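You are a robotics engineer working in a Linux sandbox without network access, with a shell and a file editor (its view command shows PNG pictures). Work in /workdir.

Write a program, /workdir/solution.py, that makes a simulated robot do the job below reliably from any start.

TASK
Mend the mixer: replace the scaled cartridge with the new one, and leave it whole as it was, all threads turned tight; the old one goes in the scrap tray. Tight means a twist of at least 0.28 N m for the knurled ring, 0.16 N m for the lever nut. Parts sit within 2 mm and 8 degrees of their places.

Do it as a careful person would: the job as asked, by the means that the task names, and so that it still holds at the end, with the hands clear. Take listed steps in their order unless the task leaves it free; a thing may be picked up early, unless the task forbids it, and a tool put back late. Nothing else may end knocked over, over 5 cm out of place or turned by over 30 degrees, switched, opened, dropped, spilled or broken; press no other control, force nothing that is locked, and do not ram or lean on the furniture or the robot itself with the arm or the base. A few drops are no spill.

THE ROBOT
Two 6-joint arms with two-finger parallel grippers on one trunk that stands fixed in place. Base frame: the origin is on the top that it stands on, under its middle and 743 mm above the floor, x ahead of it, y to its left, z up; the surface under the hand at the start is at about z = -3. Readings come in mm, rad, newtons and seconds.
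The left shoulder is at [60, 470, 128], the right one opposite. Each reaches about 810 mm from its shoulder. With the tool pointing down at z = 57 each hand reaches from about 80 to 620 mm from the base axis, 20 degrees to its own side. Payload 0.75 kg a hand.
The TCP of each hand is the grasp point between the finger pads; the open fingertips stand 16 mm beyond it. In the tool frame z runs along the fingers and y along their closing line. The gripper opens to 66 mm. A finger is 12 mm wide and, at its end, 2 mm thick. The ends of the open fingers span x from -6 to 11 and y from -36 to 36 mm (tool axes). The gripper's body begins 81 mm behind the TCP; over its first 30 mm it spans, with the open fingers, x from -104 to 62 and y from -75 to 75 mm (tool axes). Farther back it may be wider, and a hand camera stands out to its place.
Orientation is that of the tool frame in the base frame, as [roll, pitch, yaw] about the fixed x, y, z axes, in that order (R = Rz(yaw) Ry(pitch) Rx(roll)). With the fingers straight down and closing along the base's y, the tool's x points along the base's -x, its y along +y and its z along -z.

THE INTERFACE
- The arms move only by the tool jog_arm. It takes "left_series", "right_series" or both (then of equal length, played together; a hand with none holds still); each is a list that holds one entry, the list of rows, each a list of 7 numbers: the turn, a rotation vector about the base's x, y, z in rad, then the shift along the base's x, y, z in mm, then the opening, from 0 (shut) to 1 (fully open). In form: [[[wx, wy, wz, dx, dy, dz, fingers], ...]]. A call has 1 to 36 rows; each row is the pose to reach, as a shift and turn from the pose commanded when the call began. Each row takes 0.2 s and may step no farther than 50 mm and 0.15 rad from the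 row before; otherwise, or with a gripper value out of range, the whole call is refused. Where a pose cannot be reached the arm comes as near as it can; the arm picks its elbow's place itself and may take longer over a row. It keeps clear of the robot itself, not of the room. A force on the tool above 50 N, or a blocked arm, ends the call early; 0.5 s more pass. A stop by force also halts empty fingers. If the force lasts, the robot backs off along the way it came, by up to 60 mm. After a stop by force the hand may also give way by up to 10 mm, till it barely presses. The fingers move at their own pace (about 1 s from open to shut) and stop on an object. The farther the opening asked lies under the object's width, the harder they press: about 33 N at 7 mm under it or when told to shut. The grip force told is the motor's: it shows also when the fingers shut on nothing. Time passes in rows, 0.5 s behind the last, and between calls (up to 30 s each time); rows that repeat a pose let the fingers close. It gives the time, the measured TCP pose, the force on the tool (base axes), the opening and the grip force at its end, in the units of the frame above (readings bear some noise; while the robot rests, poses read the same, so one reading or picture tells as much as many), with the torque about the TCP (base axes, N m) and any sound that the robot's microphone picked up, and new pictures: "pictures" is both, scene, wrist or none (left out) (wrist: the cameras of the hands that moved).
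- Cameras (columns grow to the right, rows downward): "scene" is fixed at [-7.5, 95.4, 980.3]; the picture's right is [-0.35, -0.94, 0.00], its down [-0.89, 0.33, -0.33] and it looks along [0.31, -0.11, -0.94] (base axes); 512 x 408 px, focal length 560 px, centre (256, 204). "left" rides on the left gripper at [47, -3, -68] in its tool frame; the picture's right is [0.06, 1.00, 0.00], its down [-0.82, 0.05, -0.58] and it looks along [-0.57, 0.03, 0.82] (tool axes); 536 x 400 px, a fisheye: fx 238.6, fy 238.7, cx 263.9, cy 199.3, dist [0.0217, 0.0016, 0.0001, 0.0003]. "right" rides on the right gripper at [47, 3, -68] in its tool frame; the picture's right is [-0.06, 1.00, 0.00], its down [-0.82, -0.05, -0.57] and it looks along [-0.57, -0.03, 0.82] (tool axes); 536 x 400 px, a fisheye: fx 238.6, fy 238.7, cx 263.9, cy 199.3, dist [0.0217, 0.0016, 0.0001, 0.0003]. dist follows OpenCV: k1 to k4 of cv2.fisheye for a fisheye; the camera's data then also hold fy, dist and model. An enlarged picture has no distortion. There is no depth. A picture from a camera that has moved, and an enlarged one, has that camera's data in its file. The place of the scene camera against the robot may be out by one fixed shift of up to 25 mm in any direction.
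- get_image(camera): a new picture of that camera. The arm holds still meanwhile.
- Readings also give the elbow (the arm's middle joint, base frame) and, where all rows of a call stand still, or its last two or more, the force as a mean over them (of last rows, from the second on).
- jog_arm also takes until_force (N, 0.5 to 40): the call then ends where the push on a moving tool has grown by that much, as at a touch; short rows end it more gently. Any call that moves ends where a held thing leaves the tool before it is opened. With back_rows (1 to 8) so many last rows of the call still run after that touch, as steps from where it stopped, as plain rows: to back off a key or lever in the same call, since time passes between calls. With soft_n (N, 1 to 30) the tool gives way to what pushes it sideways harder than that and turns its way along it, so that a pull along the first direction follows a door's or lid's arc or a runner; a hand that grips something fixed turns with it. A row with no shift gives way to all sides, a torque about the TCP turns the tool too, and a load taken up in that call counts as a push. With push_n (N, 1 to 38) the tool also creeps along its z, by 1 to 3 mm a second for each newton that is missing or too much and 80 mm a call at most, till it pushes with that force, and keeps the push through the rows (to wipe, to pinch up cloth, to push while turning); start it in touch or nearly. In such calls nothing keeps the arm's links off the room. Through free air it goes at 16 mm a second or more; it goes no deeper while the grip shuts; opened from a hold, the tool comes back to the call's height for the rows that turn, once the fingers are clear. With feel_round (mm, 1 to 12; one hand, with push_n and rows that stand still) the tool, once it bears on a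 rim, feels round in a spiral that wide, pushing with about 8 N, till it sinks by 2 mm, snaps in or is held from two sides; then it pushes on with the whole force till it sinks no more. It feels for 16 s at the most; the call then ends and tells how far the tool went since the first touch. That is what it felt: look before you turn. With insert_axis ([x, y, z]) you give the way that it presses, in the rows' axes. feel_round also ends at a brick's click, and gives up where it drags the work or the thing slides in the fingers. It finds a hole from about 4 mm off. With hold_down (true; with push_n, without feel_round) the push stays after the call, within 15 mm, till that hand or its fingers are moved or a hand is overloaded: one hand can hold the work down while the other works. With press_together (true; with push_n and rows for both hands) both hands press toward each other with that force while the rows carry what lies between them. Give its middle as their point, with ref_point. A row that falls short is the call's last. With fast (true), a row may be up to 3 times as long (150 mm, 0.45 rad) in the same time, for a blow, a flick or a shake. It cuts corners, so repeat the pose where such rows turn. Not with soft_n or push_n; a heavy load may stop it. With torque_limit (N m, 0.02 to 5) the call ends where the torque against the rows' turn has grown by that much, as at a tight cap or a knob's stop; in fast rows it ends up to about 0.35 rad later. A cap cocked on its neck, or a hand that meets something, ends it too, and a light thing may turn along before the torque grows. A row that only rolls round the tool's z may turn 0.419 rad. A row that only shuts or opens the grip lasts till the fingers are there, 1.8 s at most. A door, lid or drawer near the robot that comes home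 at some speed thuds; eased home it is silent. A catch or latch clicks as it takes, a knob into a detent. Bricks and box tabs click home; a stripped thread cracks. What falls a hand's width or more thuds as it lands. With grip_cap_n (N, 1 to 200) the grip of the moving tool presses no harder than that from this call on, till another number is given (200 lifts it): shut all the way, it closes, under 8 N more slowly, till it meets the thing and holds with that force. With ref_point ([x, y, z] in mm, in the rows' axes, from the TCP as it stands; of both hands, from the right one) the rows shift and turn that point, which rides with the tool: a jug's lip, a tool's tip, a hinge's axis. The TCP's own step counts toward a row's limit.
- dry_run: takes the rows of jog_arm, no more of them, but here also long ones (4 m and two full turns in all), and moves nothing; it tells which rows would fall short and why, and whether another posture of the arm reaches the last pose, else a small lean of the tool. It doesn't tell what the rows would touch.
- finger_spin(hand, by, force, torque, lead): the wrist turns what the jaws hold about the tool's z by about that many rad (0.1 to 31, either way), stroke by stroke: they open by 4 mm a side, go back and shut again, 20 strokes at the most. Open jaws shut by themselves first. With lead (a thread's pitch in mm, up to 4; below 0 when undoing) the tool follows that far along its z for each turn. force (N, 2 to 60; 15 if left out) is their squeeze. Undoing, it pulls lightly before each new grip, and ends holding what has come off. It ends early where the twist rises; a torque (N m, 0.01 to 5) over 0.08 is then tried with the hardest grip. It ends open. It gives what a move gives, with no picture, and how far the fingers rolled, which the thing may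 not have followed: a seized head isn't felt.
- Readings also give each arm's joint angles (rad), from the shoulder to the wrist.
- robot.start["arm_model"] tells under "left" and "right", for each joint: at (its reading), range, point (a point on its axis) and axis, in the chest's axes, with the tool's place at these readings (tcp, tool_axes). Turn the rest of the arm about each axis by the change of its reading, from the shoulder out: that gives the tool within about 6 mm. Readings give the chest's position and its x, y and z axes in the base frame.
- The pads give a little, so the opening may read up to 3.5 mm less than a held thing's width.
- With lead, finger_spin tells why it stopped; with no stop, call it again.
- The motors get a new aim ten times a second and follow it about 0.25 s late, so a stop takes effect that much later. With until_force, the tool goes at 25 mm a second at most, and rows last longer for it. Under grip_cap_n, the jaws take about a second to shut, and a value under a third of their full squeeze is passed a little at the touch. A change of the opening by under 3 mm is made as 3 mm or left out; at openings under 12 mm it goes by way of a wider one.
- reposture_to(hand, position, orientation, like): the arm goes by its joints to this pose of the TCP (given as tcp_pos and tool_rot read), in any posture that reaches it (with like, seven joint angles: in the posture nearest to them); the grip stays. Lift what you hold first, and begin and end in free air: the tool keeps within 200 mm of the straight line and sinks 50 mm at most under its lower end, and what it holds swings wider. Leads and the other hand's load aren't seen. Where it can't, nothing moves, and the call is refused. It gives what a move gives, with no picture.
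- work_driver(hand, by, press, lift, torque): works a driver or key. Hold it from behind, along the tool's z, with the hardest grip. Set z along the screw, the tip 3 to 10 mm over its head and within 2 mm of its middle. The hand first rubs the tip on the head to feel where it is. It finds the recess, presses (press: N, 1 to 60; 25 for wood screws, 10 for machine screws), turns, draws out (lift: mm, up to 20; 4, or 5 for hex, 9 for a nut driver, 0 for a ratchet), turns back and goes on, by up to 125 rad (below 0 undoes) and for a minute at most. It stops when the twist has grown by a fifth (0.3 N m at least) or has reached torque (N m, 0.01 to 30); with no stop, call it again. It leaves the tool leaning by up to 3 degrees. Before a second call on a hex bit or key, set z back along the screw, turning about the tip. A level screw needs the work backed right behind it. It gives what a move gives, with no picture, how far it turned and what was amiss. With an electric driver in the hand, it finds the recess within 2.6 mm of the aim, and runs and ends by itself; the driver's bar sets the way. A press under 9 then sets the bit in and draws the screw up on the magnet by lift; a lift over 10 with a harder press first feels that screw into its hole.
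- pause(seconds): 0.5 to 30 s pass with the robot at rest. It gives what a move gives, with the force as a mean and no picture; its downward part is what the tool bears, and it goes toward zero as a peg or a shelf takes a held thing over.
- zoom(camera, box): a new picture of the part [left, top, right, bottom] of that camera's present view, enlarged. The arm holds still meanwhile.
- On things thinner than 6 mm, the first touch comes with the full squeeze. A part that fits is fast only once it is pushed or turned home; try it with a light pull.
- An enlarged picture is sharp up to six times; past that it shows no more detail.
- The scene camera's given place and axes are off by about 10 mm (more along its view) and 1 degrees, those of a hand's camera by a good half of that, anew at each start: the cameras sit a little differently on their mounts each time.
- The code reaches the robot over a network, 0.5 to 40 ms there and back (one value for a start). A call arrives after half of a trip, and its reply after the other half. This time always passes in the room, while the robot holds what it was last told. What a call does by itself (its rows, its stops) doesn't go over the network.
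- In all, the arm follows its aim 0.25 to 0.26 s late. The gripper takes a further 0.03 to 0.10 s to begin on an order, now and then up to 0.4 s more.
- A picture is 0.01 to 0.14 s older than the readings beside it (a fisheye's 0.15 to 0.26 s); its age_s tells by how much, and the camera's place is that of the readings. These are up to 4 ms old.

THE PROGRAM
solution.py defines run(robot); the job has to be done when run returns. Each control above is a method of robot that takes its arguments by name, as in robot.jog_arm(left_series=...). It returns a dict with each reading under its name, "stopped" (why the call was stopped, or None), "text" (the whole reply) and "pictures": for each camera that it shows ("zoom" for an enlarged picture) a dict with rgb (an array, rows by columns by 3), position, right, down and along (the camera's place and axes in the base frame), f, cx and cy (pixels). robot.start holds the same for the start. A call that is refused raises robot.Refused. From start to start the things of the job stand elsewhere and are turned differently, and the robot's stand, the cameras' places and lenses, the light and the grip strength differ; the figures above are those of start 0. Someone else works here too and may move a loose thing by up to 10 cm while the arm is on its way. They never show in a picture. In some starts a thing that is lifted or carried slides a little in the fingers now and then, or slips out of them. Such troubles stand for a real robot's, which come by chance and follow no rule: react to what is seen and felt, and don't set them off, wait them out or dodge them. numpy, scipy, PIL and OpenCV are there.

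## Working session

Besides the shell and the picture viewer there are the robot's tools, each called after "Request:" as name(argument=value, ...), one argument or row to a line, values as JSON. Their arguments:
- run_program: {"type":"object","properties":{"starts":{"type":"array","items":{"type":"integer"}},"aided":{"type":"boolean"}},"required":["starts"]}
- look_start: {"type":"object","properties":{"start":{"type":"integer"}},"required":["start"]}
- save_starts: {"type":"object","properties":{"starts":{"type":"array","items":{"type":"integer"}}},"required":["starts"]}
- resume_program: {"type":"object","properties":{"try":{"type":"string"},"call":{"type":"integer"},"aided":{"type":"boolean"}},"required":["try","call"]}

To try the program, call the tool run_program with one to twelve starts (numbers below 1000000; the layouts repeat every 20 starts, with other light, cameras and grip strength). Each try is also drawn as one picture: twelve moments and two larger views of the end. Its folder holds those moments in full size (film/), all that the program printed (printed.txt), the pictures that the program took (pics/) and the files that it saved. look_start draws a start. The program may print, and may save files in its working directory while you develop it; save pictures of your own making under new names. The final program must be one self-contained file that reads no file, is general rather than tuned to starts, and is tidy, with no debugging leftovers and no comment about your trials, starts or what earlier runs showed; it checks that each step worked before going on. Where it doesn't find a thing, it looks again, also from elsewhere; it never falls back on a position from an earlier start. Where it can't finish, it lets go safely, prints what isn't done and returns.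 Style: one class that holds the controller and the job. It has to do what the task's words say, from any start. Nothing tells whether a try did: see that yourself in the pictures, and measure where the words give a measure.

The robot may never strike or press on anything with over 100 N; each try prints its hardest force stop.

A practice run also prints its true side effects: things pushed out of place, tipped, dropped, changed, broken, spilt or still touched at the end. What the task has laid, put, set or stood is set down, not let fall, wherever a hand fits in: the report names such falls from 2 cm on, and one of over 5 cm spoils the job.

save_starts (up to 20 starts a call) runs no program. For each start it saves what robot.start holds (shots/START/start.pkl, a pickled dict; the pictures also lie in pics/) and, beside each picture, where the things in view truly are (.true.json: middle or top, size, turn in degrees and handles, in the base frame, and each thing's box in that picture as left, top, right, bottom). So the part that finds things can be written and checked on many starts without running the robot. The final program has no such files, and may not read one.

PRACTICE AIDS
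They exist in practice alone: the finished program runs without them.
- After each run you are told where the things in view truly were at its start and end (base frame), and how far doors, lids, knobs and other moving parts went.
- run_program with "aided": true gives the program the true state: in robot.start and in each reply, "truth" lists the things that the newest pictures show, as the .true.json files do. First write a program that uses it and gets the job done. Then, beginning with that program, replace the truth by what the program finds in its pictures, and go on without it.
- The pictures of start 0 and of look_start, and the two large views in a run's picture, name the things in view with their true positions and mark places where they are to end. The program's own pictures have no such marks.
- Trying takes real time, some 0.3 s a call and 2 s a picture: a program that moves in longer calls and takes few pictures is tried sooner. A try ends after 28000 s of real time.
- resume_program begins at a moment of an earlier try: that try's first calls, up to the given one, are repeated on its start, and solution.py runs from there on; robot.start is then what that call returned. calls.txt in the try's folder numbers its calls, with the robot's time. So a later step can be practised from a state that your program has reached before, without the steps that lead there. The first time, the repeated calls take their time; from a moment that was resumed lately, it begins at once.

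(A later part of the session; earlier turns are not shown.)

View /workdir/runs/055_start640/film.png

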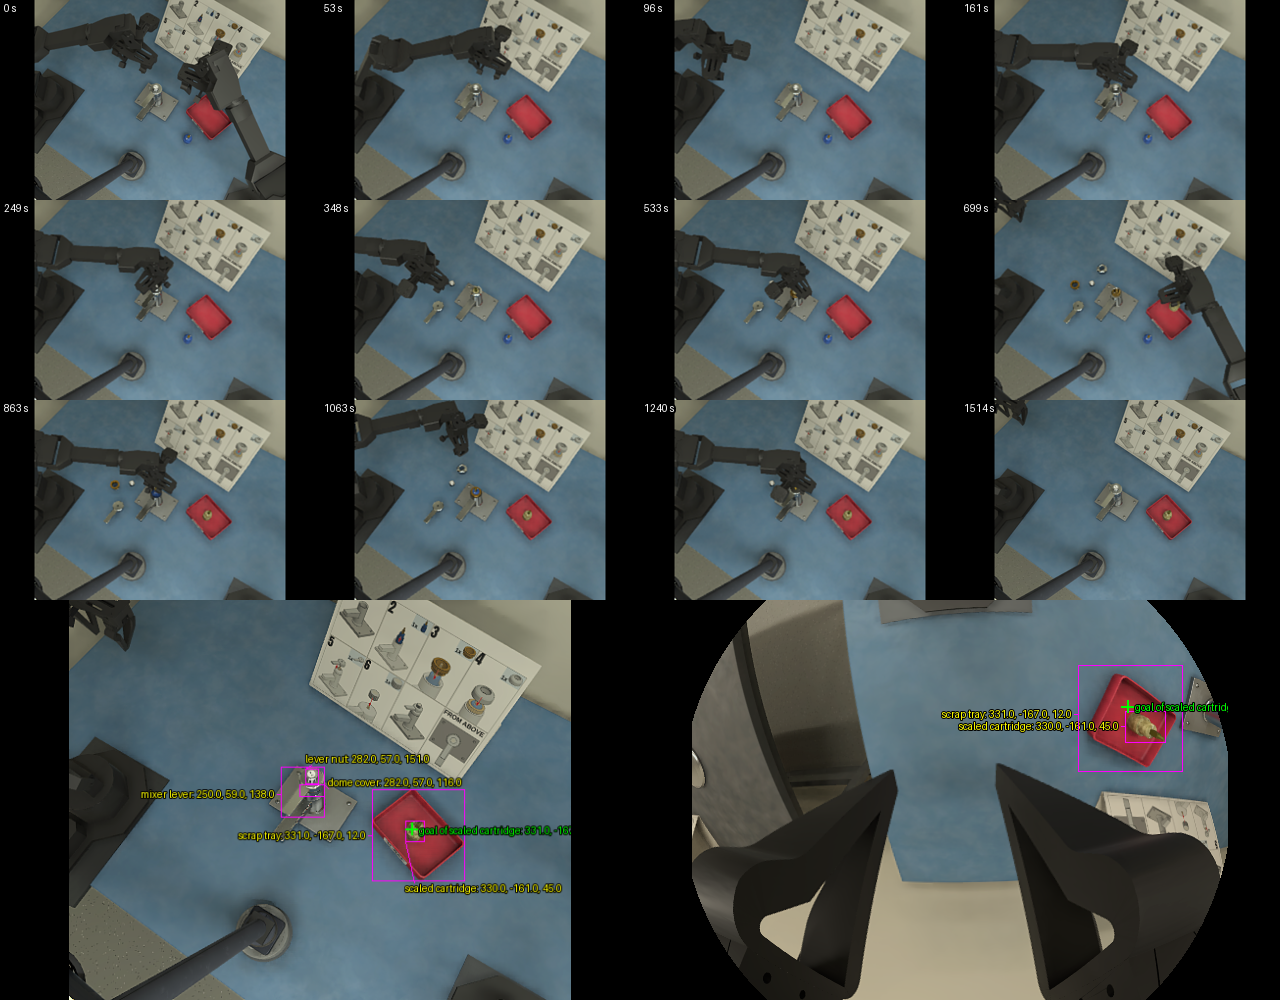

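```bash
cd /workdir && sed -n 520,930p solution.py
```

```text
            and (name != "lever" or abs(wrap(heading(a) - heading(b))) < 0.15))


def tumbled(name, slant=True):
    """The poses in which a fallen part may rest above the origin, with or without those that need something to lean on."""
    shape, poses = PARTS[name], []
    for tilt in shape["tilts"]:
        count = 1 if tilt == 180 else 8 if abs(tilt - 90) > 45 else 48 if shape is CARTRIDGE else 24
        for k in range(count if slant or tilt % 90 == 0 else 0):
            m = pose(turn(Z * 2 * np.pi * k / count) @ turn(Y * np.radians(tilt)))
            poses.append(pose(m[:3, :3], -np.r_[centre(name, m)[:2], apply(m, hull(shape)[:32])[:, 2].min()]))
    return poses


def part_edges(pic, shape, m, lines=True):
    """Points, tangents and outward directions of those edges of a part at pose m that the picture can show."""
    eye = apply(inverse(m), pic["pose"][:3, 3])
    elevation = unit(eye)[2]
    edges = [rim_edges(shape["rims"] + shape["below"] * int(elevation < 0.6), eye)]
    if abs(elevation) < 0.7:
        edges.append(line_edges(flanks(shape["solids"], eye), 2.5))
    if lines and abs(elevation) > 0.6:
        edges.append(line_edges(shape["lines"] if elevation > 0 else shape.get("lines below", [])))
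    edges = np.concatenate(edges, 1)
    x, y, z = np.moveaxis(edges[0] + unit(eye - edges[0]) * np.arange(0, 100, 2)[:, None, None], -1, 0)
    seen = in_sight(pic, apply(m, edges[0]))
    for radius, low, high in shape["solids"]:
        depth = np.min([radius - np.hypot(x, y), z - low, high - z], 0)
        seen &= (depth[1:] < 0).all(0) | (depth[0] > -0.6) & (len(shape["solids"]) == 1)
    edges = edges[:, seen]
    if abs(elevation) < 0.4:
        across = np.cross(edges[0], unit(eye))
        edges = edges[:, ~np.triu(np.linalg.norm(across[:, None] - across, axis=2) < 0.7, 1).any(0)]
    return edges


def edge_field(pic, sigma):
    """The direction of the edge at each pixel, as a doubled angle's cosine and sine that fade where there is none."""
    colours = np.log(smooth(pic, sigma) + 15)
    gx, gy = cv2.Sobel(colours, -1, 1, 0), cv2.Sobel(colours, -1, 0, 1)
    xx, yy, xy = (gx * gx).sum(2), (gy * gy).sum(2), (gx * gy).sum(2)
    floor = max(4 * np.percentile(xx + yy, 40), (0.15 / sigma) ** 2)
    return np.dstack([xx - yy, 2 * xy]) / (xx + yy + floor)[..., None]


def edge_scores(pic, field, m, edges, shifts=np.zeros((1, 3))):
    """How well (up to 1) these edges of a part at pose m lie on the picture's, for each shift in its axes."""
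    m = inverse(pic["pose"]) @ m
    nx, ny = outline(pic, m, *edges)[1].T
    found = np.nan_to_num(sample(field, project(pic, apply(m, edges[0] + shifts[:, None]))))
    return (found[..., 0] * (nx * nx - ny * ny) + found[..., 1] * 2 * nx * ny).sum(1) / max(len(nx), 20)


def pixels_per_mm(pic, at):
    return pic["f"] / max(apply(inverse(pic["pose"]), at)[2], 40)


def best_turn(pic, shape, m):
    """The pose turned about its own axis to where the part's straight edges and white marks show best."""
    field = edge_field(pic, max(0.7 * pixels_per_mm(pic, m[:3, 3]), 1))
    trials = [m @ upright((0, 0, 0), yaw) for yaw in np.radians(np.arange(0, 360, 1.5))]
    scores = np.array([edge_scores(pic, field, t, line_edges(shape["lines"]), grid(0.6, 0.6)).max() for t in trials])
    if "marks" in shape:
        pixels = project(pic, [apply(inverse(pic["pose"]) @ t, shape["marks"]) for t in trials])
        scores -= 2 * np.nan_to_num(blueness(sample(smooth(pic), pixels))).clip(0).mean(1)
    return trials[scores.argmax()]


def refine_part(pic, shape, m, slack):
    """The pose fitted to the edges, as far as its slack (see nudge) lets it; and how well it then lies on them."""
    start, x, scale = m, np.zeros(6), pixels_per_mm(pic, apply(m, Z * shape["grip"]))
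    colours = np.sqrt(smooth(pic) + 5)
    for reach in (1.6, 0.9, 0.5):
        edges = part_edges(pic, shape, m)
        if edges.shape[1] < 20:
            return m, 0.0
        pixels, normals = outline(pic, inverse(pic["pose"]) @ m, *edges)
        found, strength = find_edges(colours, pixels, normals, max(reach * scale, 1.5))
        weight = np.minimum(strength / (np.median(strength) + 1e-6), 1) / scale

        def misses(x):
            pixels = project(pic, apply(inverse(pic["pose"]) @ slack(start, x), edges[0]))
            return np.r_[((pixels - found) * normals).sum(1) * weight, x / 30, x[2] * (len(shape["lines"]) == 0)]
        x = least_squares(misses, x, loss="cauchy", f_scale=reach / 4).x
        m = slack(start, x)
    return m, edge_scores(pic, edge_field(pic, max(0.3 * scale, 1)), m, edges)[0]


def on_table(m, x):
    return nudge(m, x * [0, 0, 3, 1, 1, 0])


def fallen(m, x):
    return raised(changed(nudge(m, x * [2, 2, 3, 0, 0, 0]), np.r_[x[3:5], np.zeros(4)]), 4 * np.tanh(x[5] / 20))


def has_colour_of(pic, name, m):
    """Tells the new cartridge, which is bluer than the table, from the old one."""
    if PARTS[name] is not CARTRIDGE:
        return True
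    inner = apply(m, circle(10.5, 52.8 if way_up(m) else 15)[0])
    inner, outer = (blueness(top_view(pic, points)) for points in (inner, m[:3, 3] + circle(45, 0)[0]))
    inner, outer = inner[~np.isnan(inner)], outer[~np.isnan(outer)]
    if len(inner) == 0 or len(outer) == 0:
        return False
    return (np.median(inner) > max(np.percentile(outer, 75), 0.05)) == (name == NEW)


def candidates(pic, name, rests, around, span):
    """Poses within so many mm of a point at which a part may be resting in one of these ways, the likeliest first."""
    field = edge_field(pic, max(0.7 * pixels_per_mm(pic, around), 1))
    shifts, found = grid(15, 1.25), []
    for tile in grid(15 * np.ceil(span / 15 - 1), 30):
        for rest in rests:
            m = pose(at=around + tile) @ rest
            edges = part_edges(pic, PARTS[name], m, lines=False)
            if edges.shape[1] > 30:
                scores = edge_scores(pic, field, m, edges[:, ::2], shifts @ m[:3, :3])
                found.append((scores.max(), pose(at=shifts[scores.argmax()]) @ m))
    return (m for score, m in sorted(found, key=itemgetter(0), reverse=True)
            if score > 0.3 and in_sight(pic, apply(m, hull(PARTS[name]))).mean() > 0.3 and has_colour_of(pic, name, m))


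def find_resting(pic, name, around, span):
    """How sure it is that a part rests within so many mm of a point, and its pose."""
    shape, fits = PARTS[name], [(0, None)]
    handicap = {1: 0.12, 0: 0.04 * (shape is not CARTRIDGE), -1: 0}
    for rests, slack in (([pose()], on_table), (tumbled(name), fallen)):
        for m in islice(candidates(pic, name, rests, around, span), 10):
            if len(shape["lines"]) and way_up(m):
                m = best_turn(pic, shape, m)
            m, score = refine_part(pic, shape, m, slack)
            fits.append((score - handicap[way_up(m)] * (slack is fallen), m))
    return max(fits, key=itemgetter(0))


def find_held(pic, name, held):
    """The pose in the tool's axes of a part between the fingers, which may have slid and swung from the given one."""
    shape, tool = PARTS[name], pic["tool"]

    def in_fingers(m, x):
        return nudge(tool, x * [0.1, 1, 0, 1, 0.3, 1]) @ inverse(tool) @ nudge(m, x * [0, 0, 3, 0, 0, 0])
    field = edge_field(pic, 0.6 * pixels_per_mm(pic, tool[:3, 3]))
    slides = grid(10, 0.8)[:, [0, 2, 1]]
    starts = []
    for swing in np.radians(sorted(np.arange(-24, 25, 4), key=abs)):
        m = tool @ pose(turn(Y * swing), Z * 10) @ pose(at=-Z * 10) @ held
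        shifts = slides @ tool[:3, :3].T @ m[:3, :3]
        scores = edge_scores(pic, field, m, part_edges(pic, shape, m), shifts)
        scores -= 0.005 * np.linalg.norm(slides, axis=1) + 0.15 * abs(swing)
        starts.append((scores.max(), m @ pose(at=shifts[scores.argmax()])))
    fits = [refine_part(pic, shape, m, in_fingers) for m in (tool @ held, starts[0][1], max(starts, key=itemgetter(0))[1])]
    m, score = max(fits, key=itemgetter(1))
    if name == NEW:
        m, score = refine_part(pic, shape, best_turn(pic, shape, m), in_fingers)
    return inverse(tool) @ m, score


# ---------------------------------------------------------------- room to move

TRAY = np.array([80.0, 60.0, 30.0])
TRAY_FLOOR = 4.0
HAND_BLOCKS = ((25, 62, 15, 70), (-40, 40, 75, 92), (-135, 0, 35, 95))


def rectangle(half, height):
    """Points along the sides of a level rectangle."""
    corners = np.array([[1, 1], [1, -1], [-1, -1], [-1, 1], [1, 1]]) * half[:2]
    points = np.vstack([np.linspace(a, b, 2 + int(np.linalg.norm(b - a) / 7)) for a, b in zip(corners, corners[1:])])
    return np.c_[points, np.full(len(points), height)]


def column(radius, heights):
    return np.vstack([circle(radius, height, int(radius))[0] for height in heights])


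MIXER_HULL = np.vstack([rectangle(PLATE, PLATE[2]), rectangle(PLATE - 9, 5), rectangle(PLATE - 18, 5), column(24, (40, 75, 108)),
                        rectangle([50, 13], 88) - 74 * X, rectangle([50, 13], 64) - 74 * X])
POST_HULL = np.vstack([column(58, [50]), column(45, [90]), column(28, range(100, 500, 50))])
SHOULDER_HULL = column(85, (70, 110, 150))


def level_distance(a, b):
    return np.linalg.norm((np.asarray(a) - b)[..., :2], axis=-1)


def overlap(obstacles, m, gap, margin, carried=None):
    """By how much a tool at pose m must rise to keep a margin from these points. Carried: points in its axes."""
    x, y, z = apply(inverse(m), obstacles[level_distance(obstacles, m[:3, 3]) < 150 * (1 + np.hypot(*m[:2, 2])) + margin]).T
    side = abs(y) - gap / 2 - margin
    finger = np.max([(side - 2) / 0.45, (-x - 3 - margin) / 0.42, (x - 8 - margin) / 0.3, 0 * x], 0)
    underside = np.where((side < 26) & (abs(x) < 30 + margin), np.minimum(finger, 55), np.inf)
    for low, high, half, above in HAND_BLOCKS:
        below = (x > low - margin) & (x < high + margin) & (abs(y) < half + margin)
        underside[below] = np.minimum(underside[below], above)
    if carried is not None and len(x):
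        below = level_distance(np.c_[x, y][:, None], carried[:, :2]).min(1) < margin + 4
        underside[below] = TIP - carried[:, 2].max()
    return np.max(TIP - z - underside, initial=-1000) + margin / 2


def grasp_pose(name, m, yaw, lean):
    """The tool's pose for gripping a part that rests at m."""
    pads = apply(m, Z * (PARTS[name]["grip"] + PAD))
    pads[2] = max(pads[2], lowest(name, m) + PAD + 3.5 + 4 * abs(lean))
    return pointing_down(pads, yaw, lean) @ pose(at=Z * (PAD - TIP))


def placing_pose(name, held, at, yaw):
    """The tool's pose that rests a held part on a point, as upright as the table lets the hand lean."""
    corners = [[x, 0, TIP - above] for *ends, _, above in HAND_BLOCKS for x in ends]
    needed = np.arctan2(held[0, 2], -held[2, 2]) if held[2, 2] < 0.7 else -np.arcsin(held[0, 2])
    for lean in np.linspace(np.clip(needed, -1.1, 0.8), 0, 20):
        m = pointing_down((0, 0, 0), yaw, lean)
        if apply(m, corners)[:, 2].min() > lowest(name, m @ held) + 12:
            break
    return pose(at=at - np.r_[(m @ held)[:2, 3], lowest(name, m @ held)]) @ m


def approach(name, grasp):
    """The pose, well clear of the part, from which the tool goes straight to a grasp."""
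    return pose(at=Z * (hull(PARTS[name])[:, 2].max() - PARTS[name]["grip"] + 18) - grasp[:3, 2] * [120, 120, 0]) @ grasp


def sits_well(name, held):
    """Whether a part is held straight enough to be fitted."""
    return (held[2, 2] < 0 and abs(held[0, 3]) < 3.5 and abs(held[2, 3] - TIP - PARTS[name]["grip"]) < 4
            and (abs(held[0, 2]) < 0.13 and abs(held[1, 0]) < 0.3 if name == "lever" else abs(held[0, 2]) < 0.09))


def spot_tray(pics):
    """The pose of the scrap tray's rim, or None."""
    views = [top_view(pic, TABLE + Z * TRAY[2]) for pic in pics]
    seen = np.sum([~np.isnan(colours[..., 0]) for colours in views], 0)
    red = np.sum([is_red(colours) for colours in views], 0)
    return spot_rectangle((2 * red - seen) / np.maximum(seen, 1), TRAY, 0)


def tray_is_filled(pic, tray):
    """Whether something as large as a cartridge hides a part of the tray's floor."""
    cells = grid(TRAY[0], 2)
    colours = top_view(pic, apply(tray, cells[(abs(cells) < TRAY - 10).all(1)] + Z * TRAY_FLOOR))
    return (~np.isnan(colours[:, 0]) & ~is_red(colours)).sum() > 120

# ---------------------------------------------------------------- the job

class Unfinished(Exception):
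    """The job cannot go on."""


class Dropped(Unfinished):
    """A part has left the fingers."""


class MixerRepair:
    """Controls both arms and carries out the repair."""

    def __init__(self, robot):
        self.robot = robot
        self.now = robot.start
        self.lens, self.arm, self.given_mount, self.mount, self.offset, self.drift = {}, {}, {}, {}, {}, {}
        self.aim, self.doubt, self.extra_sag, self.extra_play, self.opening = {}, {}, {}, {}, {}
        for hand in HANDS:
            model = robot.start["arm_model"][hand]
            self.arm[hand] = {
                "chest": np.array(robot.start["chest position"]),
                "at": np.array(model["at"])[JOINTS], "range": np.array(model["range"])[JOINTS],
                "axes": unit(np.array(model["axis"])[JOINTS]), "points": np.array(model["point"])[JOINTS],
                "tool": pose(orthonormal(model["tool_axes"]), model["tcp"])}
            self.lens[hand] = robot.start["pictures"][hand]
            self.given_mount[hand] = inverse(self.read_tool(hand)) @ given_pose(self.lens[hand])
            self.mount[hand] = self.given_mount[hand]
            self.offset[hand], self.drift[hand], self.opening[hand] = np.zeros(6), np.zeros(3), 1.0
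            self.extra_sag[hand], self.extra_play[hand] = np.zeros(6), np.zeros(6)
            self.guess_aim(hand)
        self.mixer = self.tray = self.bare = self.clutter = None
        self.floor, self.places, self.tops, self.held = {}, {}, {}, {}
        self.in_vain = {name: [] for name in PARTS}

    # ------------------------------------------------------------ where the tool is

    def read_tool(self, hand):
        return pose(Rotation.from_euler("xyz", self.now[hand + "_tool_rot"]).as_matrix(), self.now[hand + "_tcp_pos"])

    def joints(self, hand, read=None):
        """The motors' angles, taken from the read pose, which has more digits."""
        read = self.read_tool(hand) if read is None else read
        return joints_for(self.arm[hand], read, np.array(self.now[hand + "_joint angles"])[JOINTS])[0]

    def tool(self, hand, q=None):
        """The tool's true pose, now or at these angles of the motors."""
        q = self.joints(hand) if q is None else q
        return pose(at=self.drift[hand]) @ forward(self.arm[hand], q + self.offset[hand])[0]

    def shoulder(self, hand):
        """The point of the table that the arm swings about."""
        return self.arm[hand]["points"][0] * [1, 1, 0]

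    def gap(self, hand):
        return self.now[hand + "_finger_gap"]

    def reach(self, hand, at):
        return level_distance(at, self.shoulder(hand))

    def within_reach(self, hand, m):
        """The pose, lowered as far as the arm's length makes it necessary."""
        wrist = apply(m, -200 * Z) - self.drift[hand] - self.arm[hand]["chest"]
        return raised(m, min(np.sqrt(max(598 ** 2 - self.reach(hand, wrist) ** 2, 130 ** 2)) - wrist[2], 0))

    def outward(self, hand, at):
        """The tool's heading at this place when the last joint is in the middle of its range."""
        return bearing(at - self.shoulder(hand))

    def unwound(self, hand, m):
        middle = self.outward(hand, m[:3, 3])
        return middle + wrap(heading(m) - middle)

    # ------------------------------------------------------------ moving

    def dead_band(self, hand, q):
        """How far ahead of each joint its command rests, and by how much more it must lead to move it."""
        reach = abs(forward(self.arm[hand], q)[1][2])
        sag = np.array([0, 5.6 - 0.051 * reach[1], -0.03 * reach[2], 0, 0, 0])
        play = np.array([3, 0.03 * reach[1] - 1, 0.028 * reach[2], 2, 2, 4])
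        return sag / 1000 + self.extra_sag[hand], np.maximum(play / 1000 + self.extra_play[hand], 0)

    def guess_aim(self, hand):
        """The commanded pose is not told: guess it, and let the next moves correct it."""
        q = self.joints(hand)
        self.aim[hand], self.doubt[hand] = forward(self.arm[hand], q + self.dead_band(hand, q)[0])[0], 0.75

    def jog(self, hand, rows):
        """Play rows of a turn and a shift, and keep track of the commanded pose; tells whether all of them ran."""
        rows = [[*map(float, row), self.opening[hand]] for row in rows]
        self.now = self.robot.jog_arm(**{hand + "_series": [rows]})
        self.aim[hand] = changed(self.aim[hand], np.roll(rows[-1][:6], 3))
        if self.now["stopped"] or "out of reach" in self.now["text"]:
            self.guess_aim(hand)
            return False
        return True

    def follow(self, hand, path, load=None):
        """Lead the joints through these angles, bearing down with so many newtons.

        With no load given the tool is in free air, and what is left over corrects the dead bands.
        """
        held, side, aims = self.joints(hand), np.zeros(6), [self.aim[hand]]
        for q in path:
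            moving = abs(q - held) > 0.001
            side, held = np.where(moving, np.sign(q - held), side), np.where(moving, q, held)
            sag, play = self.dead_band(hand, held)
            strain = -forward(self.arm[hand], held)[1][2] * (load or 0) * COMPLIANCE
            step = difference(forward(self.arm[hand], held + sag + side * play + strain)[0], aims[-1])
            count = int(max(np.linalg.norm(step[:3]) / 48, np.linalg.norm(step[3:]) / 0.145)) + 1
            aims += [changed(aims[-1], step * (k + 1) / count) for k in range(count)]
        for k in range(1, len(aims), 30):
            if not self.jog(hand, [np.roll(difference(m, self.aim[hand]), 3) for m in aims[k:k + 30]]):
                return
        if load is None:
            left = np.clip(held - self.joints(hand), -0.06, 0.06)
            self.aim[hand] = changed(self.aim[hand], -self.doubt[hand] * forward(self.arm[hand], held)[1] @ left)
            left = np.clip(left, -0.012, 0.012)
            self.extra_sag[hand] = np.clip(self.extra_sag[hand] + 0.25 * left, -0.015, 0.015)
            self.extra_play[hand] = np.clip(self.extra_play[hand] + 0.08 * left * side, -0.005, 0.004)
            self.doubt[hand] = max(0.8 * self.doubt[hand], 0.4 * (abs(self.extra_sag[hand]).max() > 0.014))

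    def path(self, hand, q, goal, speed=28.0):
        """The motors' angles on the straight way from these to a true pose, by so many mm a row at the most."""
        start, offset = self.tool(hand, q), self.offset[hand]
        arm = dict(self.arm[hand], range=self.arm[hand]["range"] + offset[:, None] + [0.05, -0.05])
        roll = self.unwound(hand, goal) - self.unwound(hand, start)
        lean = rotvec(turn(-Z * roll) @ goal[:3, :3] @ start[:3, :3].T)
        shift = goal[:3, 3] - start[:3, 3]
        count = 3 + int(1.3 * max(np.linalg.norm(shift) / speed, (abs(roll) + np.linalg.norm(lean)) / 0.11))
        share, path = np.linspace(0, 1, count + 1)[1:], [q]
        for s in share - 0.25 * np.sin(2 * np.pi * share) / (2 * np.pi):
            m = self.within_reach(hand, pose(turn(Z * roll * s) @ turn(lean * s) @ start[:3, :3], start[:3, 3] + shift * s))
            path.append(joints_for(arm, pose(at=-self.drift[hand]) @ m, path[-1] + offset)[0] - offset)
        return path[1:]

    def move(self, hand, goal, speed=28.0, load=None):
        self.follow(hand, self.path(hand, self.joints(hand), goal, speed), load)

    def can_lean(self, hand, m):
        """Whether the arm gets into this pose from above without straightening its wrist or meeting a joint's end."""
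        over, path = raised(m, HIGH - m[2, 3]), [self.joints(hand)]
        for goal in (unleaned(over), over, m):
            path += self.path(hand, path[-1], goal)
        return np.min(path, 0)[4] > 0.4 and close(m, self.tool(hand, path[-1]))

    def settle(self, hand, goal, within=0.5, height=1.0, point=Z * TIP, tries=14):
        """Correct the tool till a point that rides with it is at its goal, with as few joints as will do."""
        limits = np.array([within, within, height, 0.012, 0.012, 0.014])

        def excess(miss):
            return max(np.linalg.norm(part) for part in np.split(miss / limits, [2, 3, 5]))
        for _ in range(tries):
            now, q = self.tool(hand), self.joints(hand)
            miss = np.r_[apply(goal, point) - apply(now, point), difference(goal, now)[3:]]
            if excess(miss) < 1:
                return True
            jac = forward(self.arm[hand], q + self.offset[hand])[1]
            jac[:3] += np.cross(jac[3:].T, now[:3, :3] @ point).T
            for used in ([3, 4, 5], [0, 3, 4, 5], [0, 2, 3, 4, 5], [0, 1, 2, 3, 4, 5]):
                step = np.zeros(6)
                step[used] = np.linalg.lstsq(jac[:, used] / limits[:, None], miss / limits, rcond=None)[0]
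                if excess(miss - jac @ step) < 0.75:
                    break
            self.follow(hand, [q + step * s for s in (0.6, 0.9, 1)])
        return False
```

```bash
cd /workdir && sed -n 930,1340p solution.py
```

```text
    def roll(self, hand, angle, rise=0.0):
        """Turn the last joint alone, anticlockwise as seen from above; gives how far it went."""
        before, count = self.joints(hand)[5], int(abs(angle) / 0.41) + 1
        row = np.r_[-self.aim[hand][:3, 2] * angle, Z * rise] / count
        self.jog(hand, [row * (k + 1) for k in range(count)])
        return (self.joints(hand)[5] - before) * np.sign(self.arm[hand]["axes"][5, 2])

    def fingers(self, hand, gap):
        self.opening[hand] = float(np.clip(gap / OPENING, 0, 1))
        self.jog(hand, [np.zeros(6)] * 2)

    # ------------------------------------------------------------ looking

    def with_pose(self, hand, pic):
        """The picture with its camera's true pose, and the motors' angles when it was taken."""
        q = self.joints(hand, given_pose(pic) @ inverse(self.given_mount[hand]))
        tool = self.tool(hand, q)
        return dict(pic, pose=tool @ self.mount[hand], tool=tool, gap=self.gap(hand), joints=q, held=self.held.get(hand))

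    def wide(self, hand):
        self.rest()
        return self.with_pose(hand, self.robot.get_image(camera=hand)["pictures"][hand])

    def close_up(self, hand, points, margin=6):
        """An enlarged picture that holds these points."""
        self.rest()
        pixels = project(self.lens[hand], apply(inverse(self.tool(hand) @ self.mount[hand]), points))
        size = np.array(self.lens[hand]["rgb"].shape[1::-1])
        low = np.clip(pixels.min(0) - margin, 0, size - 20)
        high = np.clip(pixels.max(0) + margin, low + 20, size)
        box = [int(v) for v in (*low, *high)]
        return self.with_pose(hand, self.robot.zoom(camera=hand, box=box)["pictures"]["zoom"])

    def rest(self):
        self.now = self.robot.pause(seconds=0.5)

    # ------------------------------------------------------------ calibration

    def calibrate_camera(self, hand):
        """Find how the camera sits on the hand from the outline of the fingers."""
        shots = []
        for gap in (24, 54):
            self.fingers(hand, gap)
            shots.append((self.close_up(hand, apply(self.tool(hand), finger_outline(gap)[0]), 18), self.gap(hand)))
        self.fingers(hand, OPENING)
        mount, share = fit_mount(shots, self.given_mount[hand])
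        if share > 0.5:
            self.mount[hand] = mount

    def plate_corners(self):
        return apply(self.mixer, [[x * PLATE[0], y * PLATE[1], PLATE[2]] for x in (-1, 1) for y in (-1, 1)])

    def fit_arm(self, hand, views, mount):
        """Fit the joints' offsets and the camera's mount to views of the mixer, whose place the left arm settles."""
        marks = np.array([[0, 0, 0], [0, 0, DISC_HEIGHT], [0, 80, 0]])
        tips = apply(inverse(mount), [[0, -30, TIP], [0, 30, TIP]])
        trust = 1 if hand == "left" else 0.3

        def misses(x):
            camera, mixer = nudge(mount, x[6:12]), nudge(self.mixer, np.r_[0, 0, x[12:]])
            seen = [apply(forward(self.arm[hand], q + x[:6] / 100)[0] @ camera @ m, marks) - apply(mixer, marks)
                    for q, m in views]
            return np.r_[np.ravel(seen) * trust, np.ravel(apply(camera, tips) - apply(mount, tips)) * 3,
                         x[:3] / 1.5, x[3:6] / 8, x[6:9] / 0.6, x[12:] * [10, 0.05, 0.05, 0.3] * (hand == "right")]
        x = least_squares(misses, np.r_[self.offset[hand] * 100, np.zeros(10)], loss="soft_l1", f_scale=0.5).x
        self.offset[hand], self.mount[hand] = x[:6] / 100, nudge(mount, x[6:12])
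        mixer = nudge(self.mixer, np.r_[0, 0, x[12:]])
        if hand == "left":
            self.mixer = mixer
        self.drift[hand] = self.mixer[:3, 3] - mixer[:3, 3]

    def calibration_poses(self, hand):
        if hand == "left":
            return [self.mixer @ pointing_down(at, yaw) for *at, yaw in (
                (0, 0, 245, 0), (0, 0, 215, 0), (0, 0, 215, -1.6), (-10, 0, 215, -3.1), (-40, 20, 250, -2.6),
                (30, 60, 260, 0.5), (50, -20, 225, 0), (0, -45, 225, -0.5), (0, 0, 200, 0))]
        shoulder, poses = self.shoulder(hand), []
        ahead = min(bearing(self.mixer[:3, 3] - shoulder), 1.15)
        for reach, swing, height, yaw in ((450, 0, 290, 0), (480, 0, 220, 0.2), (470, -0.25, 270, -0.2),
                                          (380, 0, 230, 0), (500, 0.05, 240, -0.2)):
            at = shoulder + turn(Z * (ahead + swing)) @ X * reach + Z * height
            poses.append(pointing_down(at, bearing(self.mixer[:3, 3] - at) + yaw))
        return poses

    def calibrate_arm(self, hand):
        """Look at the mixer from several poses, to learn how the arm's readings err."""
        views, mount = [], self.mount[hand]
        for k in range(len(self.calibration_poses(hand))):
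            self.move(hand, self.calibration_poses(hand)[k])
            for span in (10, 30) if views else (30, 60):
                nut = apply(self.mixer, circle(14, DISC_HEIGHT)[0])
                pic = self.close_up(hand, np.vstack([self.plate_corners(), nut]), span)
                seen = fit_mixer(pic, inverse(pic["pose"]) @ self.mixer, span)
                if seen is not None:
                    views.append((pic["joints"], seen))
                    self.fit_arm(hand, views, mount)
                    break
        if len(views) < (4 if hand == "left" else 1):
            raise Unfinished(f"the {hand} hand could not make out the mixer")
        self.floor[hand] = self.mixer[2, 3] - 1

    def find_mixer(self):
        for x, y in ((200, 140), (300, 200), (200, 300), (150, 60)):
            self.move("left", pointing_down([x, y, 300]))
            self.mixer = spot_plate(self.wide("left"))
            if self.mixer is not None:
                return
        raise Unfinished("the mixer was not found")

    # ------------------------------------------------------------ the table and what stands on it

    def lookouts(self, hand):
        """Poses from which a hand's camera sees all of the table that it reaches."""
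        side = -1 if hand == "left" else 1
        return [pointing_down(self.shoulder(hand) + turn(Z * side * angle) @ X * reach + Z * 275, side * angle)
                for reach, angle in ((440, 1.25), (440, 0.65), (440, 0.05), (230, 0.2), (230, 1.05), (240, 1.75))]

    def survey(self):
        """Calibrate both arms, and find the mixer, the new cartridge, the tray and the bare table."""
        self.go_home("right")
        for hand in HANDS:
            self.calibrate_camera(hand)
        self.find_mixer()
        pics, spare = [], (0, None)
        for hand in HANDS:
            self.calibrate_arm(hand)
            for m in self.lookouts(hand):
                self.move(hand, m)
                pics.append(self.wide(hand))
                if spare[0] <= SURE:
                    spare = self.scan(hand, NEW, pics[-1], [pose()])
            self.go_home(hand)
        self.tray = spot_tray(pics)
        if self.tray is None:
            raise Unfinished("the scrap tray was not found")
        self.bare = np.any([cv2.morphologyEx(is_bare(top_view(pic, TABLE)).astype(np.uint8), cv2.MORPH_OPEN, np.ones((4, 4)))
                            for pic in pics], 0)
        self.places = {name: spare[1] if name == NEW and spare[0] > SURE else self.seat(name) for name in PARTS}
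        self.map_clutter()
        if spare[0] <= SURE:
            self.search("left", NEW)

    def map_clutter(self):
        """Whatever else hides the table is taken to rise steeply from its border."""
        known = self.bare | (level_distance(TABLE, 0) < 80)
        for m, half in ((self.mixer, PLATE), (self.mixer @ pose(at=-74 * X), [50, 13]), (self.tray, TRAY)):
            known |= (abs(apply(inverse(m), TABLE)[..., :2]) < np.add(half[:2], 25)).all(-1)
        for m in self.places.values():
            known |= np.minimum(level_distance(TABLE, m[:3, 3]), level_distance(TABLE, apply(m, 55 * Z))) < 35
        depth = cv2.distanceTransform((~known).astype(np.uint8), cv2.DIST_L2, 5)[::2, ::2] * CELL
        self.clutter = (TABLE[::2, ::2] + Z * np.minimum(1.6 * depth, 270)[..., None])[depth > CELL]

    def obstacles(self, but=None):
        return np.vstack([self.clutter, POST_HULL, apply(self.mixer, MIXER_HULL), apply(self.tray, rectangle(TRAY, TRAY[2]))]
                         + [self.shoulder(hand) + SHOULDER_HULL for hand in HANDS]
                         + [apply(m, hull(PARTS[name])) for name, m in self.places.items() if name != but])

    def seat(self, name):
        return raised(self.mixer, PARTS[name]["seat"])

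    def ground(self, hand, at):
        """The point of the table, the plate or the tray's floor that lies under this one."""
        height = self.floor[hand]
        for m, half, above in ((self.mixer, PLATE, PLATE[2]), (self.tray, TRAY, TRAY_FLOOR)):
            if m is not None and (abs(apply(inverse(m), at)[:2]) < half[:2]).all():
                height += above
        return np.r_[at[:2], height]

    def look_for(self, hand, name, m, span):
        """How sure it is that a part rests within so many mm of pose m, and its pose."""
        around = self.ground(hand, centre(name, m))
        points = apply(m, hull(PARTS[name])) - np.r_[around[:2], lowest(name, m)]
        box = [around + shift + points @ turn(Z * k * np.pi / 2) for shift in grid(span, span) for k in range(4)]
        return find_resting(self.close_up(hand, np.vstack(box)), name, around, span)

    def is_plausible(self, name, m, bare):
        """Whether a part may be at m: not within another, and, if small and on its side, with bare table round it."""
        at = centre(name, m)
        others = np.vstack([self.mixer[:3, 3]] + [apply(place, hull(PARTS[other]) * [share, share, 1])
                                                  for other, place in self.places.items() if other != name for share in (0, 0.9)])
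        return level_distance(others, at).min() > 10 and (
            way_up(m) or PARTS[name] is CARTRIDGE or bare[abs(level_distance(TABLE, at) - 30) < 6].sum() > 85)

    def scan(self, hand, name, pic, rests):
        """Look closely, from two sides, at whatever in a wide picture may be this part; gives the best score and its pose.

        A sighting counts less where the part has been tried for in vain.
        """
        bare, tried, sightings, confirmed = is_bare(top_view(pic, TABLE)), [self.mixer[:3, 3]], [], [(0, None)]
        for m in candidates(pic, name, rests, np.r_[pic["tool"][:2, 3], self.floor[hand]], 180):
            if level_distance(tried, centre(name, m)).min() > 20 and self.is_plausible(name, m, bare):
                tried.append(centre(name, m))
                score, m = self.look_for(hand, name, m, 30)
                if score > SURE - 0.05 and self.is_plausible(name, m, bare):
                    sightings.append((score, m))
                if len(tried) > 6:
                    break
        shifts = [turn(Z * (self.outward(hand, pic["tool"][:3, 3]) + angle)) @ X * 60 for angle in (2.3, 1.7, -2.3, -1.7)]
        for first, m in sightings:
            points = apply(m, hull(PARTS[name]))[:, None] + grid(15, 15)
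            aside = pose(at=max(shifts, key=lambda shift: in_sight(pic, points - shift).sum())) @ pic["tool"]
            if not close(aside, self.tool(hand)):
                self.move(hand, aside)
            second, seen = self.look_for(hand, name, m, 15)
            if second > 0 and alike(name, seen, m, 5):
                tries = sum(level_distance(at, centre(name, m)) < 15 for at in self.in_vain[name])
                confirmed.append(((first + second) / 2 - 0.12 * tries, seen))
        return max(confirmed, key=itemgetter(0))

    # ------------------------------------------------------------ getting about

    def carried(self, hand):
        """Points all round the held part, in the tool's axes."""
        if hand in self.held:
            name, m = self.held[hand]
            return apply(m, hull(PARTS[name]))

    def go_home(self, hand):
        home = pointing_down(self.shoulder(hand) + HOME)
        if self.clutter is None:
            self.move(hand, home)
        else:
            self.travel(hand, home)

    def travel(self, hand, goal):
        """Go up, across and down to a pose, over all that stands on the table; the tool leans only at the two ends."""
        start, obstacles = self.tool(hand), self.obstacles()
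        ends = [np.r_[m[:3, 3] * [1, 1, 0], self.unwound(hand, m)] for m in (start, goal)]
        height = max(goal[2, 3], HIGH * (leans(start) or leans(goal)))
        for *at, yaw in np.linspace(*ends, 16):
            needed = overlap(obstacles[obstacles[:, 2] < 280], pointing_down(at, yaw), self.gap(hand), 16, self.carried(hand))
            height = max(height, min(needed + 6, 250))
        first, last = raised(start, max(height - start[2, 3], 0)), raised(goal, height - goal[2, 3])
        for m, speed in ((first, 20), (unleaned(first), 28), (unleaned(last), 28), (last, 28), (goal, 20)):
            m = self.within_reach(hand, m)
            if not close(m, start):
                self.move(hand, m, speed)
                self.check_held(hand)
                start = m

    def descend(self, hand, goal, within=0.6):
        """From straight above, go down to a pose in free air."""
        if self.tool(hand)[2, 3] > goal[2, 3] + 4:
            self.settle(hand, raised(goal, self.tool(hand)[2, 3] - goal[2, 3]), 1.2, 4)
            self.move(hand, goal, 8)
        self.settle(hand, goal, within, 1.2)

    def press(self, hand, goal, force=6.0, wiggle=0.0):
        """Creep down to a pose, or till the tool stands still under this force; gives how far it is short."""
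        load, stalls = 0.0, 0
        for k in range(60):
            before = self.tool(hand)[2, 3] - goal[2, 3]
            if before < 0 or stalls > 1:
                break
            self.move(hand, raised(goal, before - 2.5) @ upright((0, 0, 0), wiggle * (-1) ** k), load=load)
            progress = before + goal[2, 3] - self.tool(hand)[2, 3]
            stalls = stalls + 1 if load >= force and progress < 0.4 else 0
            load = np.clip(load + (2.5 - progress) * (1.3 + force / 40), 0, force)
        return self.tool(hand)[2, 3] - goal[2, 3]

    def relax(self, hand):
        self.move(hand, self.tool(hand), load=0)

    def rise(self, hand, height):
        self.move(hand, raised(self.tool(hand), height), 10, load=0)

    # ------------------------------------------------------------ holding and carrying

    def grip(self, hand, name, m):
        """Shut the fingers on a part at pose m, which squares it up between them; tells whether they hold it."""
        self.fingers(hand, 0)
        if abs(self.gap(hand) - PARTS[name]["width"]) > 3:
            self.fingers(hand, PARTS[name]["width"] + SPARE_GAP)
            return False
        held = inverse(self.tool(hand)) @ m
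        self.held[hand] = name, changed(held, np.r_[-Y * held[1, 3], np.cross(held[:3, 2], unit(held[:3, 2] * [1, 0, 1]))])
        self.places.pop(name, None)
        return True

    def release(self, hand):
        """Let go of the held part where it rests; fingers that have no room to open are drawn up first."""
        name, held = self.held.pop(hand)
        self.relax(hand)
        m = self.tool(hand) @ held
        self.places[name] = upright(m[:3, 3], heading(m))
        self.fingers(hand, PARTS[name]["width"] + SPARE_GAP)
        if self.gap(hand) < PARTS[name]["width"] + SPARE_GAP / 2:
            self.fingers(hand, max(self.gap(hand) - 1, PARTS[name]["width"] + 2.5))
            self.rise(hand, 8)
            self.fingers(hand, PARTS[name]["width"] + SPARE_GAP)

    def check_held(self, hand):
        if hand in self.held and self.gap(hand) < PARTS[self.held[hand][0]]["width"] - 8:
            name, held = self.held.pop(hand)
            self.places[name] = upright((self.tool(hand) @ held)[:3, 3])
            raise Dropped(f"the {name} slipped out of the fingers")

    def look_at_held(self, hand):
        """See whether the part has slid in the fingers; tells whether it still sits well enough to be fitted."""
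        self.check_held(hand)
        name, held = self.held[hand]
        shape = PARTS[name]
        box = np.vstack([circle(radius + 12, height, 8)[0] for radius, *heights in shape["solids"] for height in heights])
        seen, score = find_held(self.close_up(hand, apply(self.tool(hand) @ held, np.vstack([box, hull(shape) * 1.15]))), name, held)
        middle = Z * shape["rims"][1][1]
        sight, slide = unit(apply(held, middle) - self.mount[hand][:3, 3]), apply(seen, middle) - apply(held, middle)
        change = np.array([slide @ sight, slide @ np.cross(Y, sight), seen[0, 2] - held[0, 2]])
        if score > 0.45 and (abs(change) > [4, 1.6, 0.055]).any():
            held = seen
        elif score > SURE and name == NEW:
            held = held @ upright((0, 0, 0), heading(inverse(held) @ seen))
        self.held[hand] = name, held
        return sits_well(name, held)

    def has_room(self, hand, name, grasp, obstacles, margin):
        """Whether the hand can get to a pose at the table, and away from it, with this margin."""
        way, back = [grasp], approach(name, grasp)
        if leans(grasp):
            way = [pose(grasp[:3, :3], at) for at in np.linspace(grasp[:3, 3], back[:3, 3], 4)] + [raised(back, 50)]
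        return (all(overlap(obstacles, m, PARTS[name]["width"] + SPARE_GAP, margin, self.carried(hand)) < 0 for m in way)
                and (not leans(grasp) or self.can_lean(hand, grasp)))

    def best_grasp(self, hand, name, m):
        """The tool's heading and lean for a part on the table: as plain a grip as leaves the hand room."""
        middle, obstacles, wanted = self.outward(hand, m[:3, 3]), self.obstacles(but=name), 0
        if way_up(m) == 0:
            turns, wanted = [(wrap(bearing(m[:3, 2]) + t + skew - middle), 1.3 * t + 6 * abs(skew))
                             for t in (0, np.pi) for skew in (0, 0.2, -0.2, 0.45, -0.45)], 0.4
        elif name == "lever":
            turns = [(wrap(bearing(m[:3, 0]) + np.pi - t + skew - middle), 0.03 * t + 4 * abs(skew))
                     for t in (0, np.pi) for skew in (0.62, -0.62, 0) if skew or way_up(m) > 0]
        else:
            turns = [(t, 0.1 * abs(t)) for t in np.arange(-2.5, 2.6, 0.25)]
        ways = [(21 / (margin + 2) + 6 * abs(lean - wanted) + cost, margin, middle + t, lean) for t, cost in turns
                for margin in (20, 12, 7, 3, 0) for lean in (0.4, 0, -0.3, -0.55, -0.75) if abs(t) <= 2.8]
        for _, margin, yaw, lean in sorted(ways):
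            if self.has_room(hand, name, grasp_pose(name, m, yaw, lean), obstacles, margin):
                return yaw, lean
        raise Unfinished(f"there is no room to grip the {name}")

    def search(self, hand, name):
        """Find a part that is not where it was left: round that place first, then all over the table."""
        self.fingers(hand, OPENING)
        at, best = self.places[name][:3, 3], (0, None)
        yaw = self.outward(hand, at)
        near = self.shoulder(hand) + turn(Z * yaw) @ X * np.clip(self.reach(hand, at), 200, 470)
        near = pointing_down([max(near[0], 170), near[1], 260], yaw)
        for eye, m in [(hand, near)] + [(eye, m) for eye in (hand, OTHER[hand])
                                        for m in sorted(self.lookouts(eye), key=lambda m: level_distance(m[:3, 3], at))]:
            if best[0] <= CERTAIN:
                self.go_home(OTHER[eye])
                self.travel(eye, m)
                best = max(best, self.scan(eye, name, self.wide(eye), [pose()] + tumbled(name, slant=False)), key=itemgetter(0))
        self.go_home(OTHER[hand])
        if best[0] < SURE:
            raise Unfinished(f"the {name} was not found")
        self.places[name] = best[1]
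        self.map_clutter()

    def grasp(self, hand, name):
        """Grip a part on the table; tells whether that worked. If it is not where it was, its new place is found."""
        m = self.places[name]
        m = raised(m, self.ground(hand, centre(name, m))[2] - lowest(name, m))
        yaw, lean = self.best_grasp(hand, name, m)
        self.fingers(hand, PARTS[name]["width"] + SPARE_GAP)
        self.travel(hand, approach(name, grasp_pose(name, m, yaw, lean)))
        score, seen = self.look_for(hand, name, m, 15)
        if score > SURE:
            self.places[name] = seen
            if not alike(name, seen, m, 12):
                return False
            grasp = grasp_pose(name, seen, yaw, lean)
            self.settle(hand, approach(name, grasp), 1.2, 4)
            self.move(hand, grasp, 8)
            score, m = self.look_for(hand, name, seen, 15)
            self.places[name] = m = m if score > CERTAIN or score > SURE and alike(name, m, seen, 4) else seen
            if alike(name, m, seen, 4):
                self.settle(hand, grasp_pose(name, m, yaw, lean), 0.6, 1.2)
                if self.grip(hand, name, m):
                    return True
            self.move(hand, approach(name, grasp), 10)
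            if not alike(name, m, seen, 4):
                return False
        self.in_vain[name].append(centre(name, m))
        self.search(hand, name)
        return False

    def pick(self, hand, name):
        """Take a part up; tells whether it sits well in the hand. One that does not is stood at a free spot."""
        if not self.grasp(hand, name):
            return False
        held, back = self.held[hand][1], approach(name, self.tool(hand))
        self.rise(hand, 12)
        if leans(back):
            self.move(hand, back, 10)
        m, obstacles = self.tool(hand) @ held, self.obstacles()
        nearest = min(obstacles[obstacles[:, 2] > 40], key=lambda p: level_distance(p, m[:3, 3]))
        aside = max(PARTS[name]["solids"][0][0] + 12 - level_distance(nearest, m[:3, 3]), 0)
        self.move(hand, pose(at=unit((m[:3, 3] - nearest) * [1, 1, 0]) * aside) @ self.tool(hand))
        if sits_well(name, held):
            return True
        if way_up(m) < 0 and not leans(back):
            hand = self.hand_over(hand)
        self.set_down(hand, "aside" if hand == "left" else "between")
        return False

    def hand_over(self, giver):
        """Pass a part that is held upside down to the other hand, which turns it over; gives the hand that has it."""
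        taker, (name, held) = OTHER[giver], self.held[giver]
        roll = -wrap(bearing(held[:3, 0]), np.pi) if name == "lever" else np.pi / 4
```

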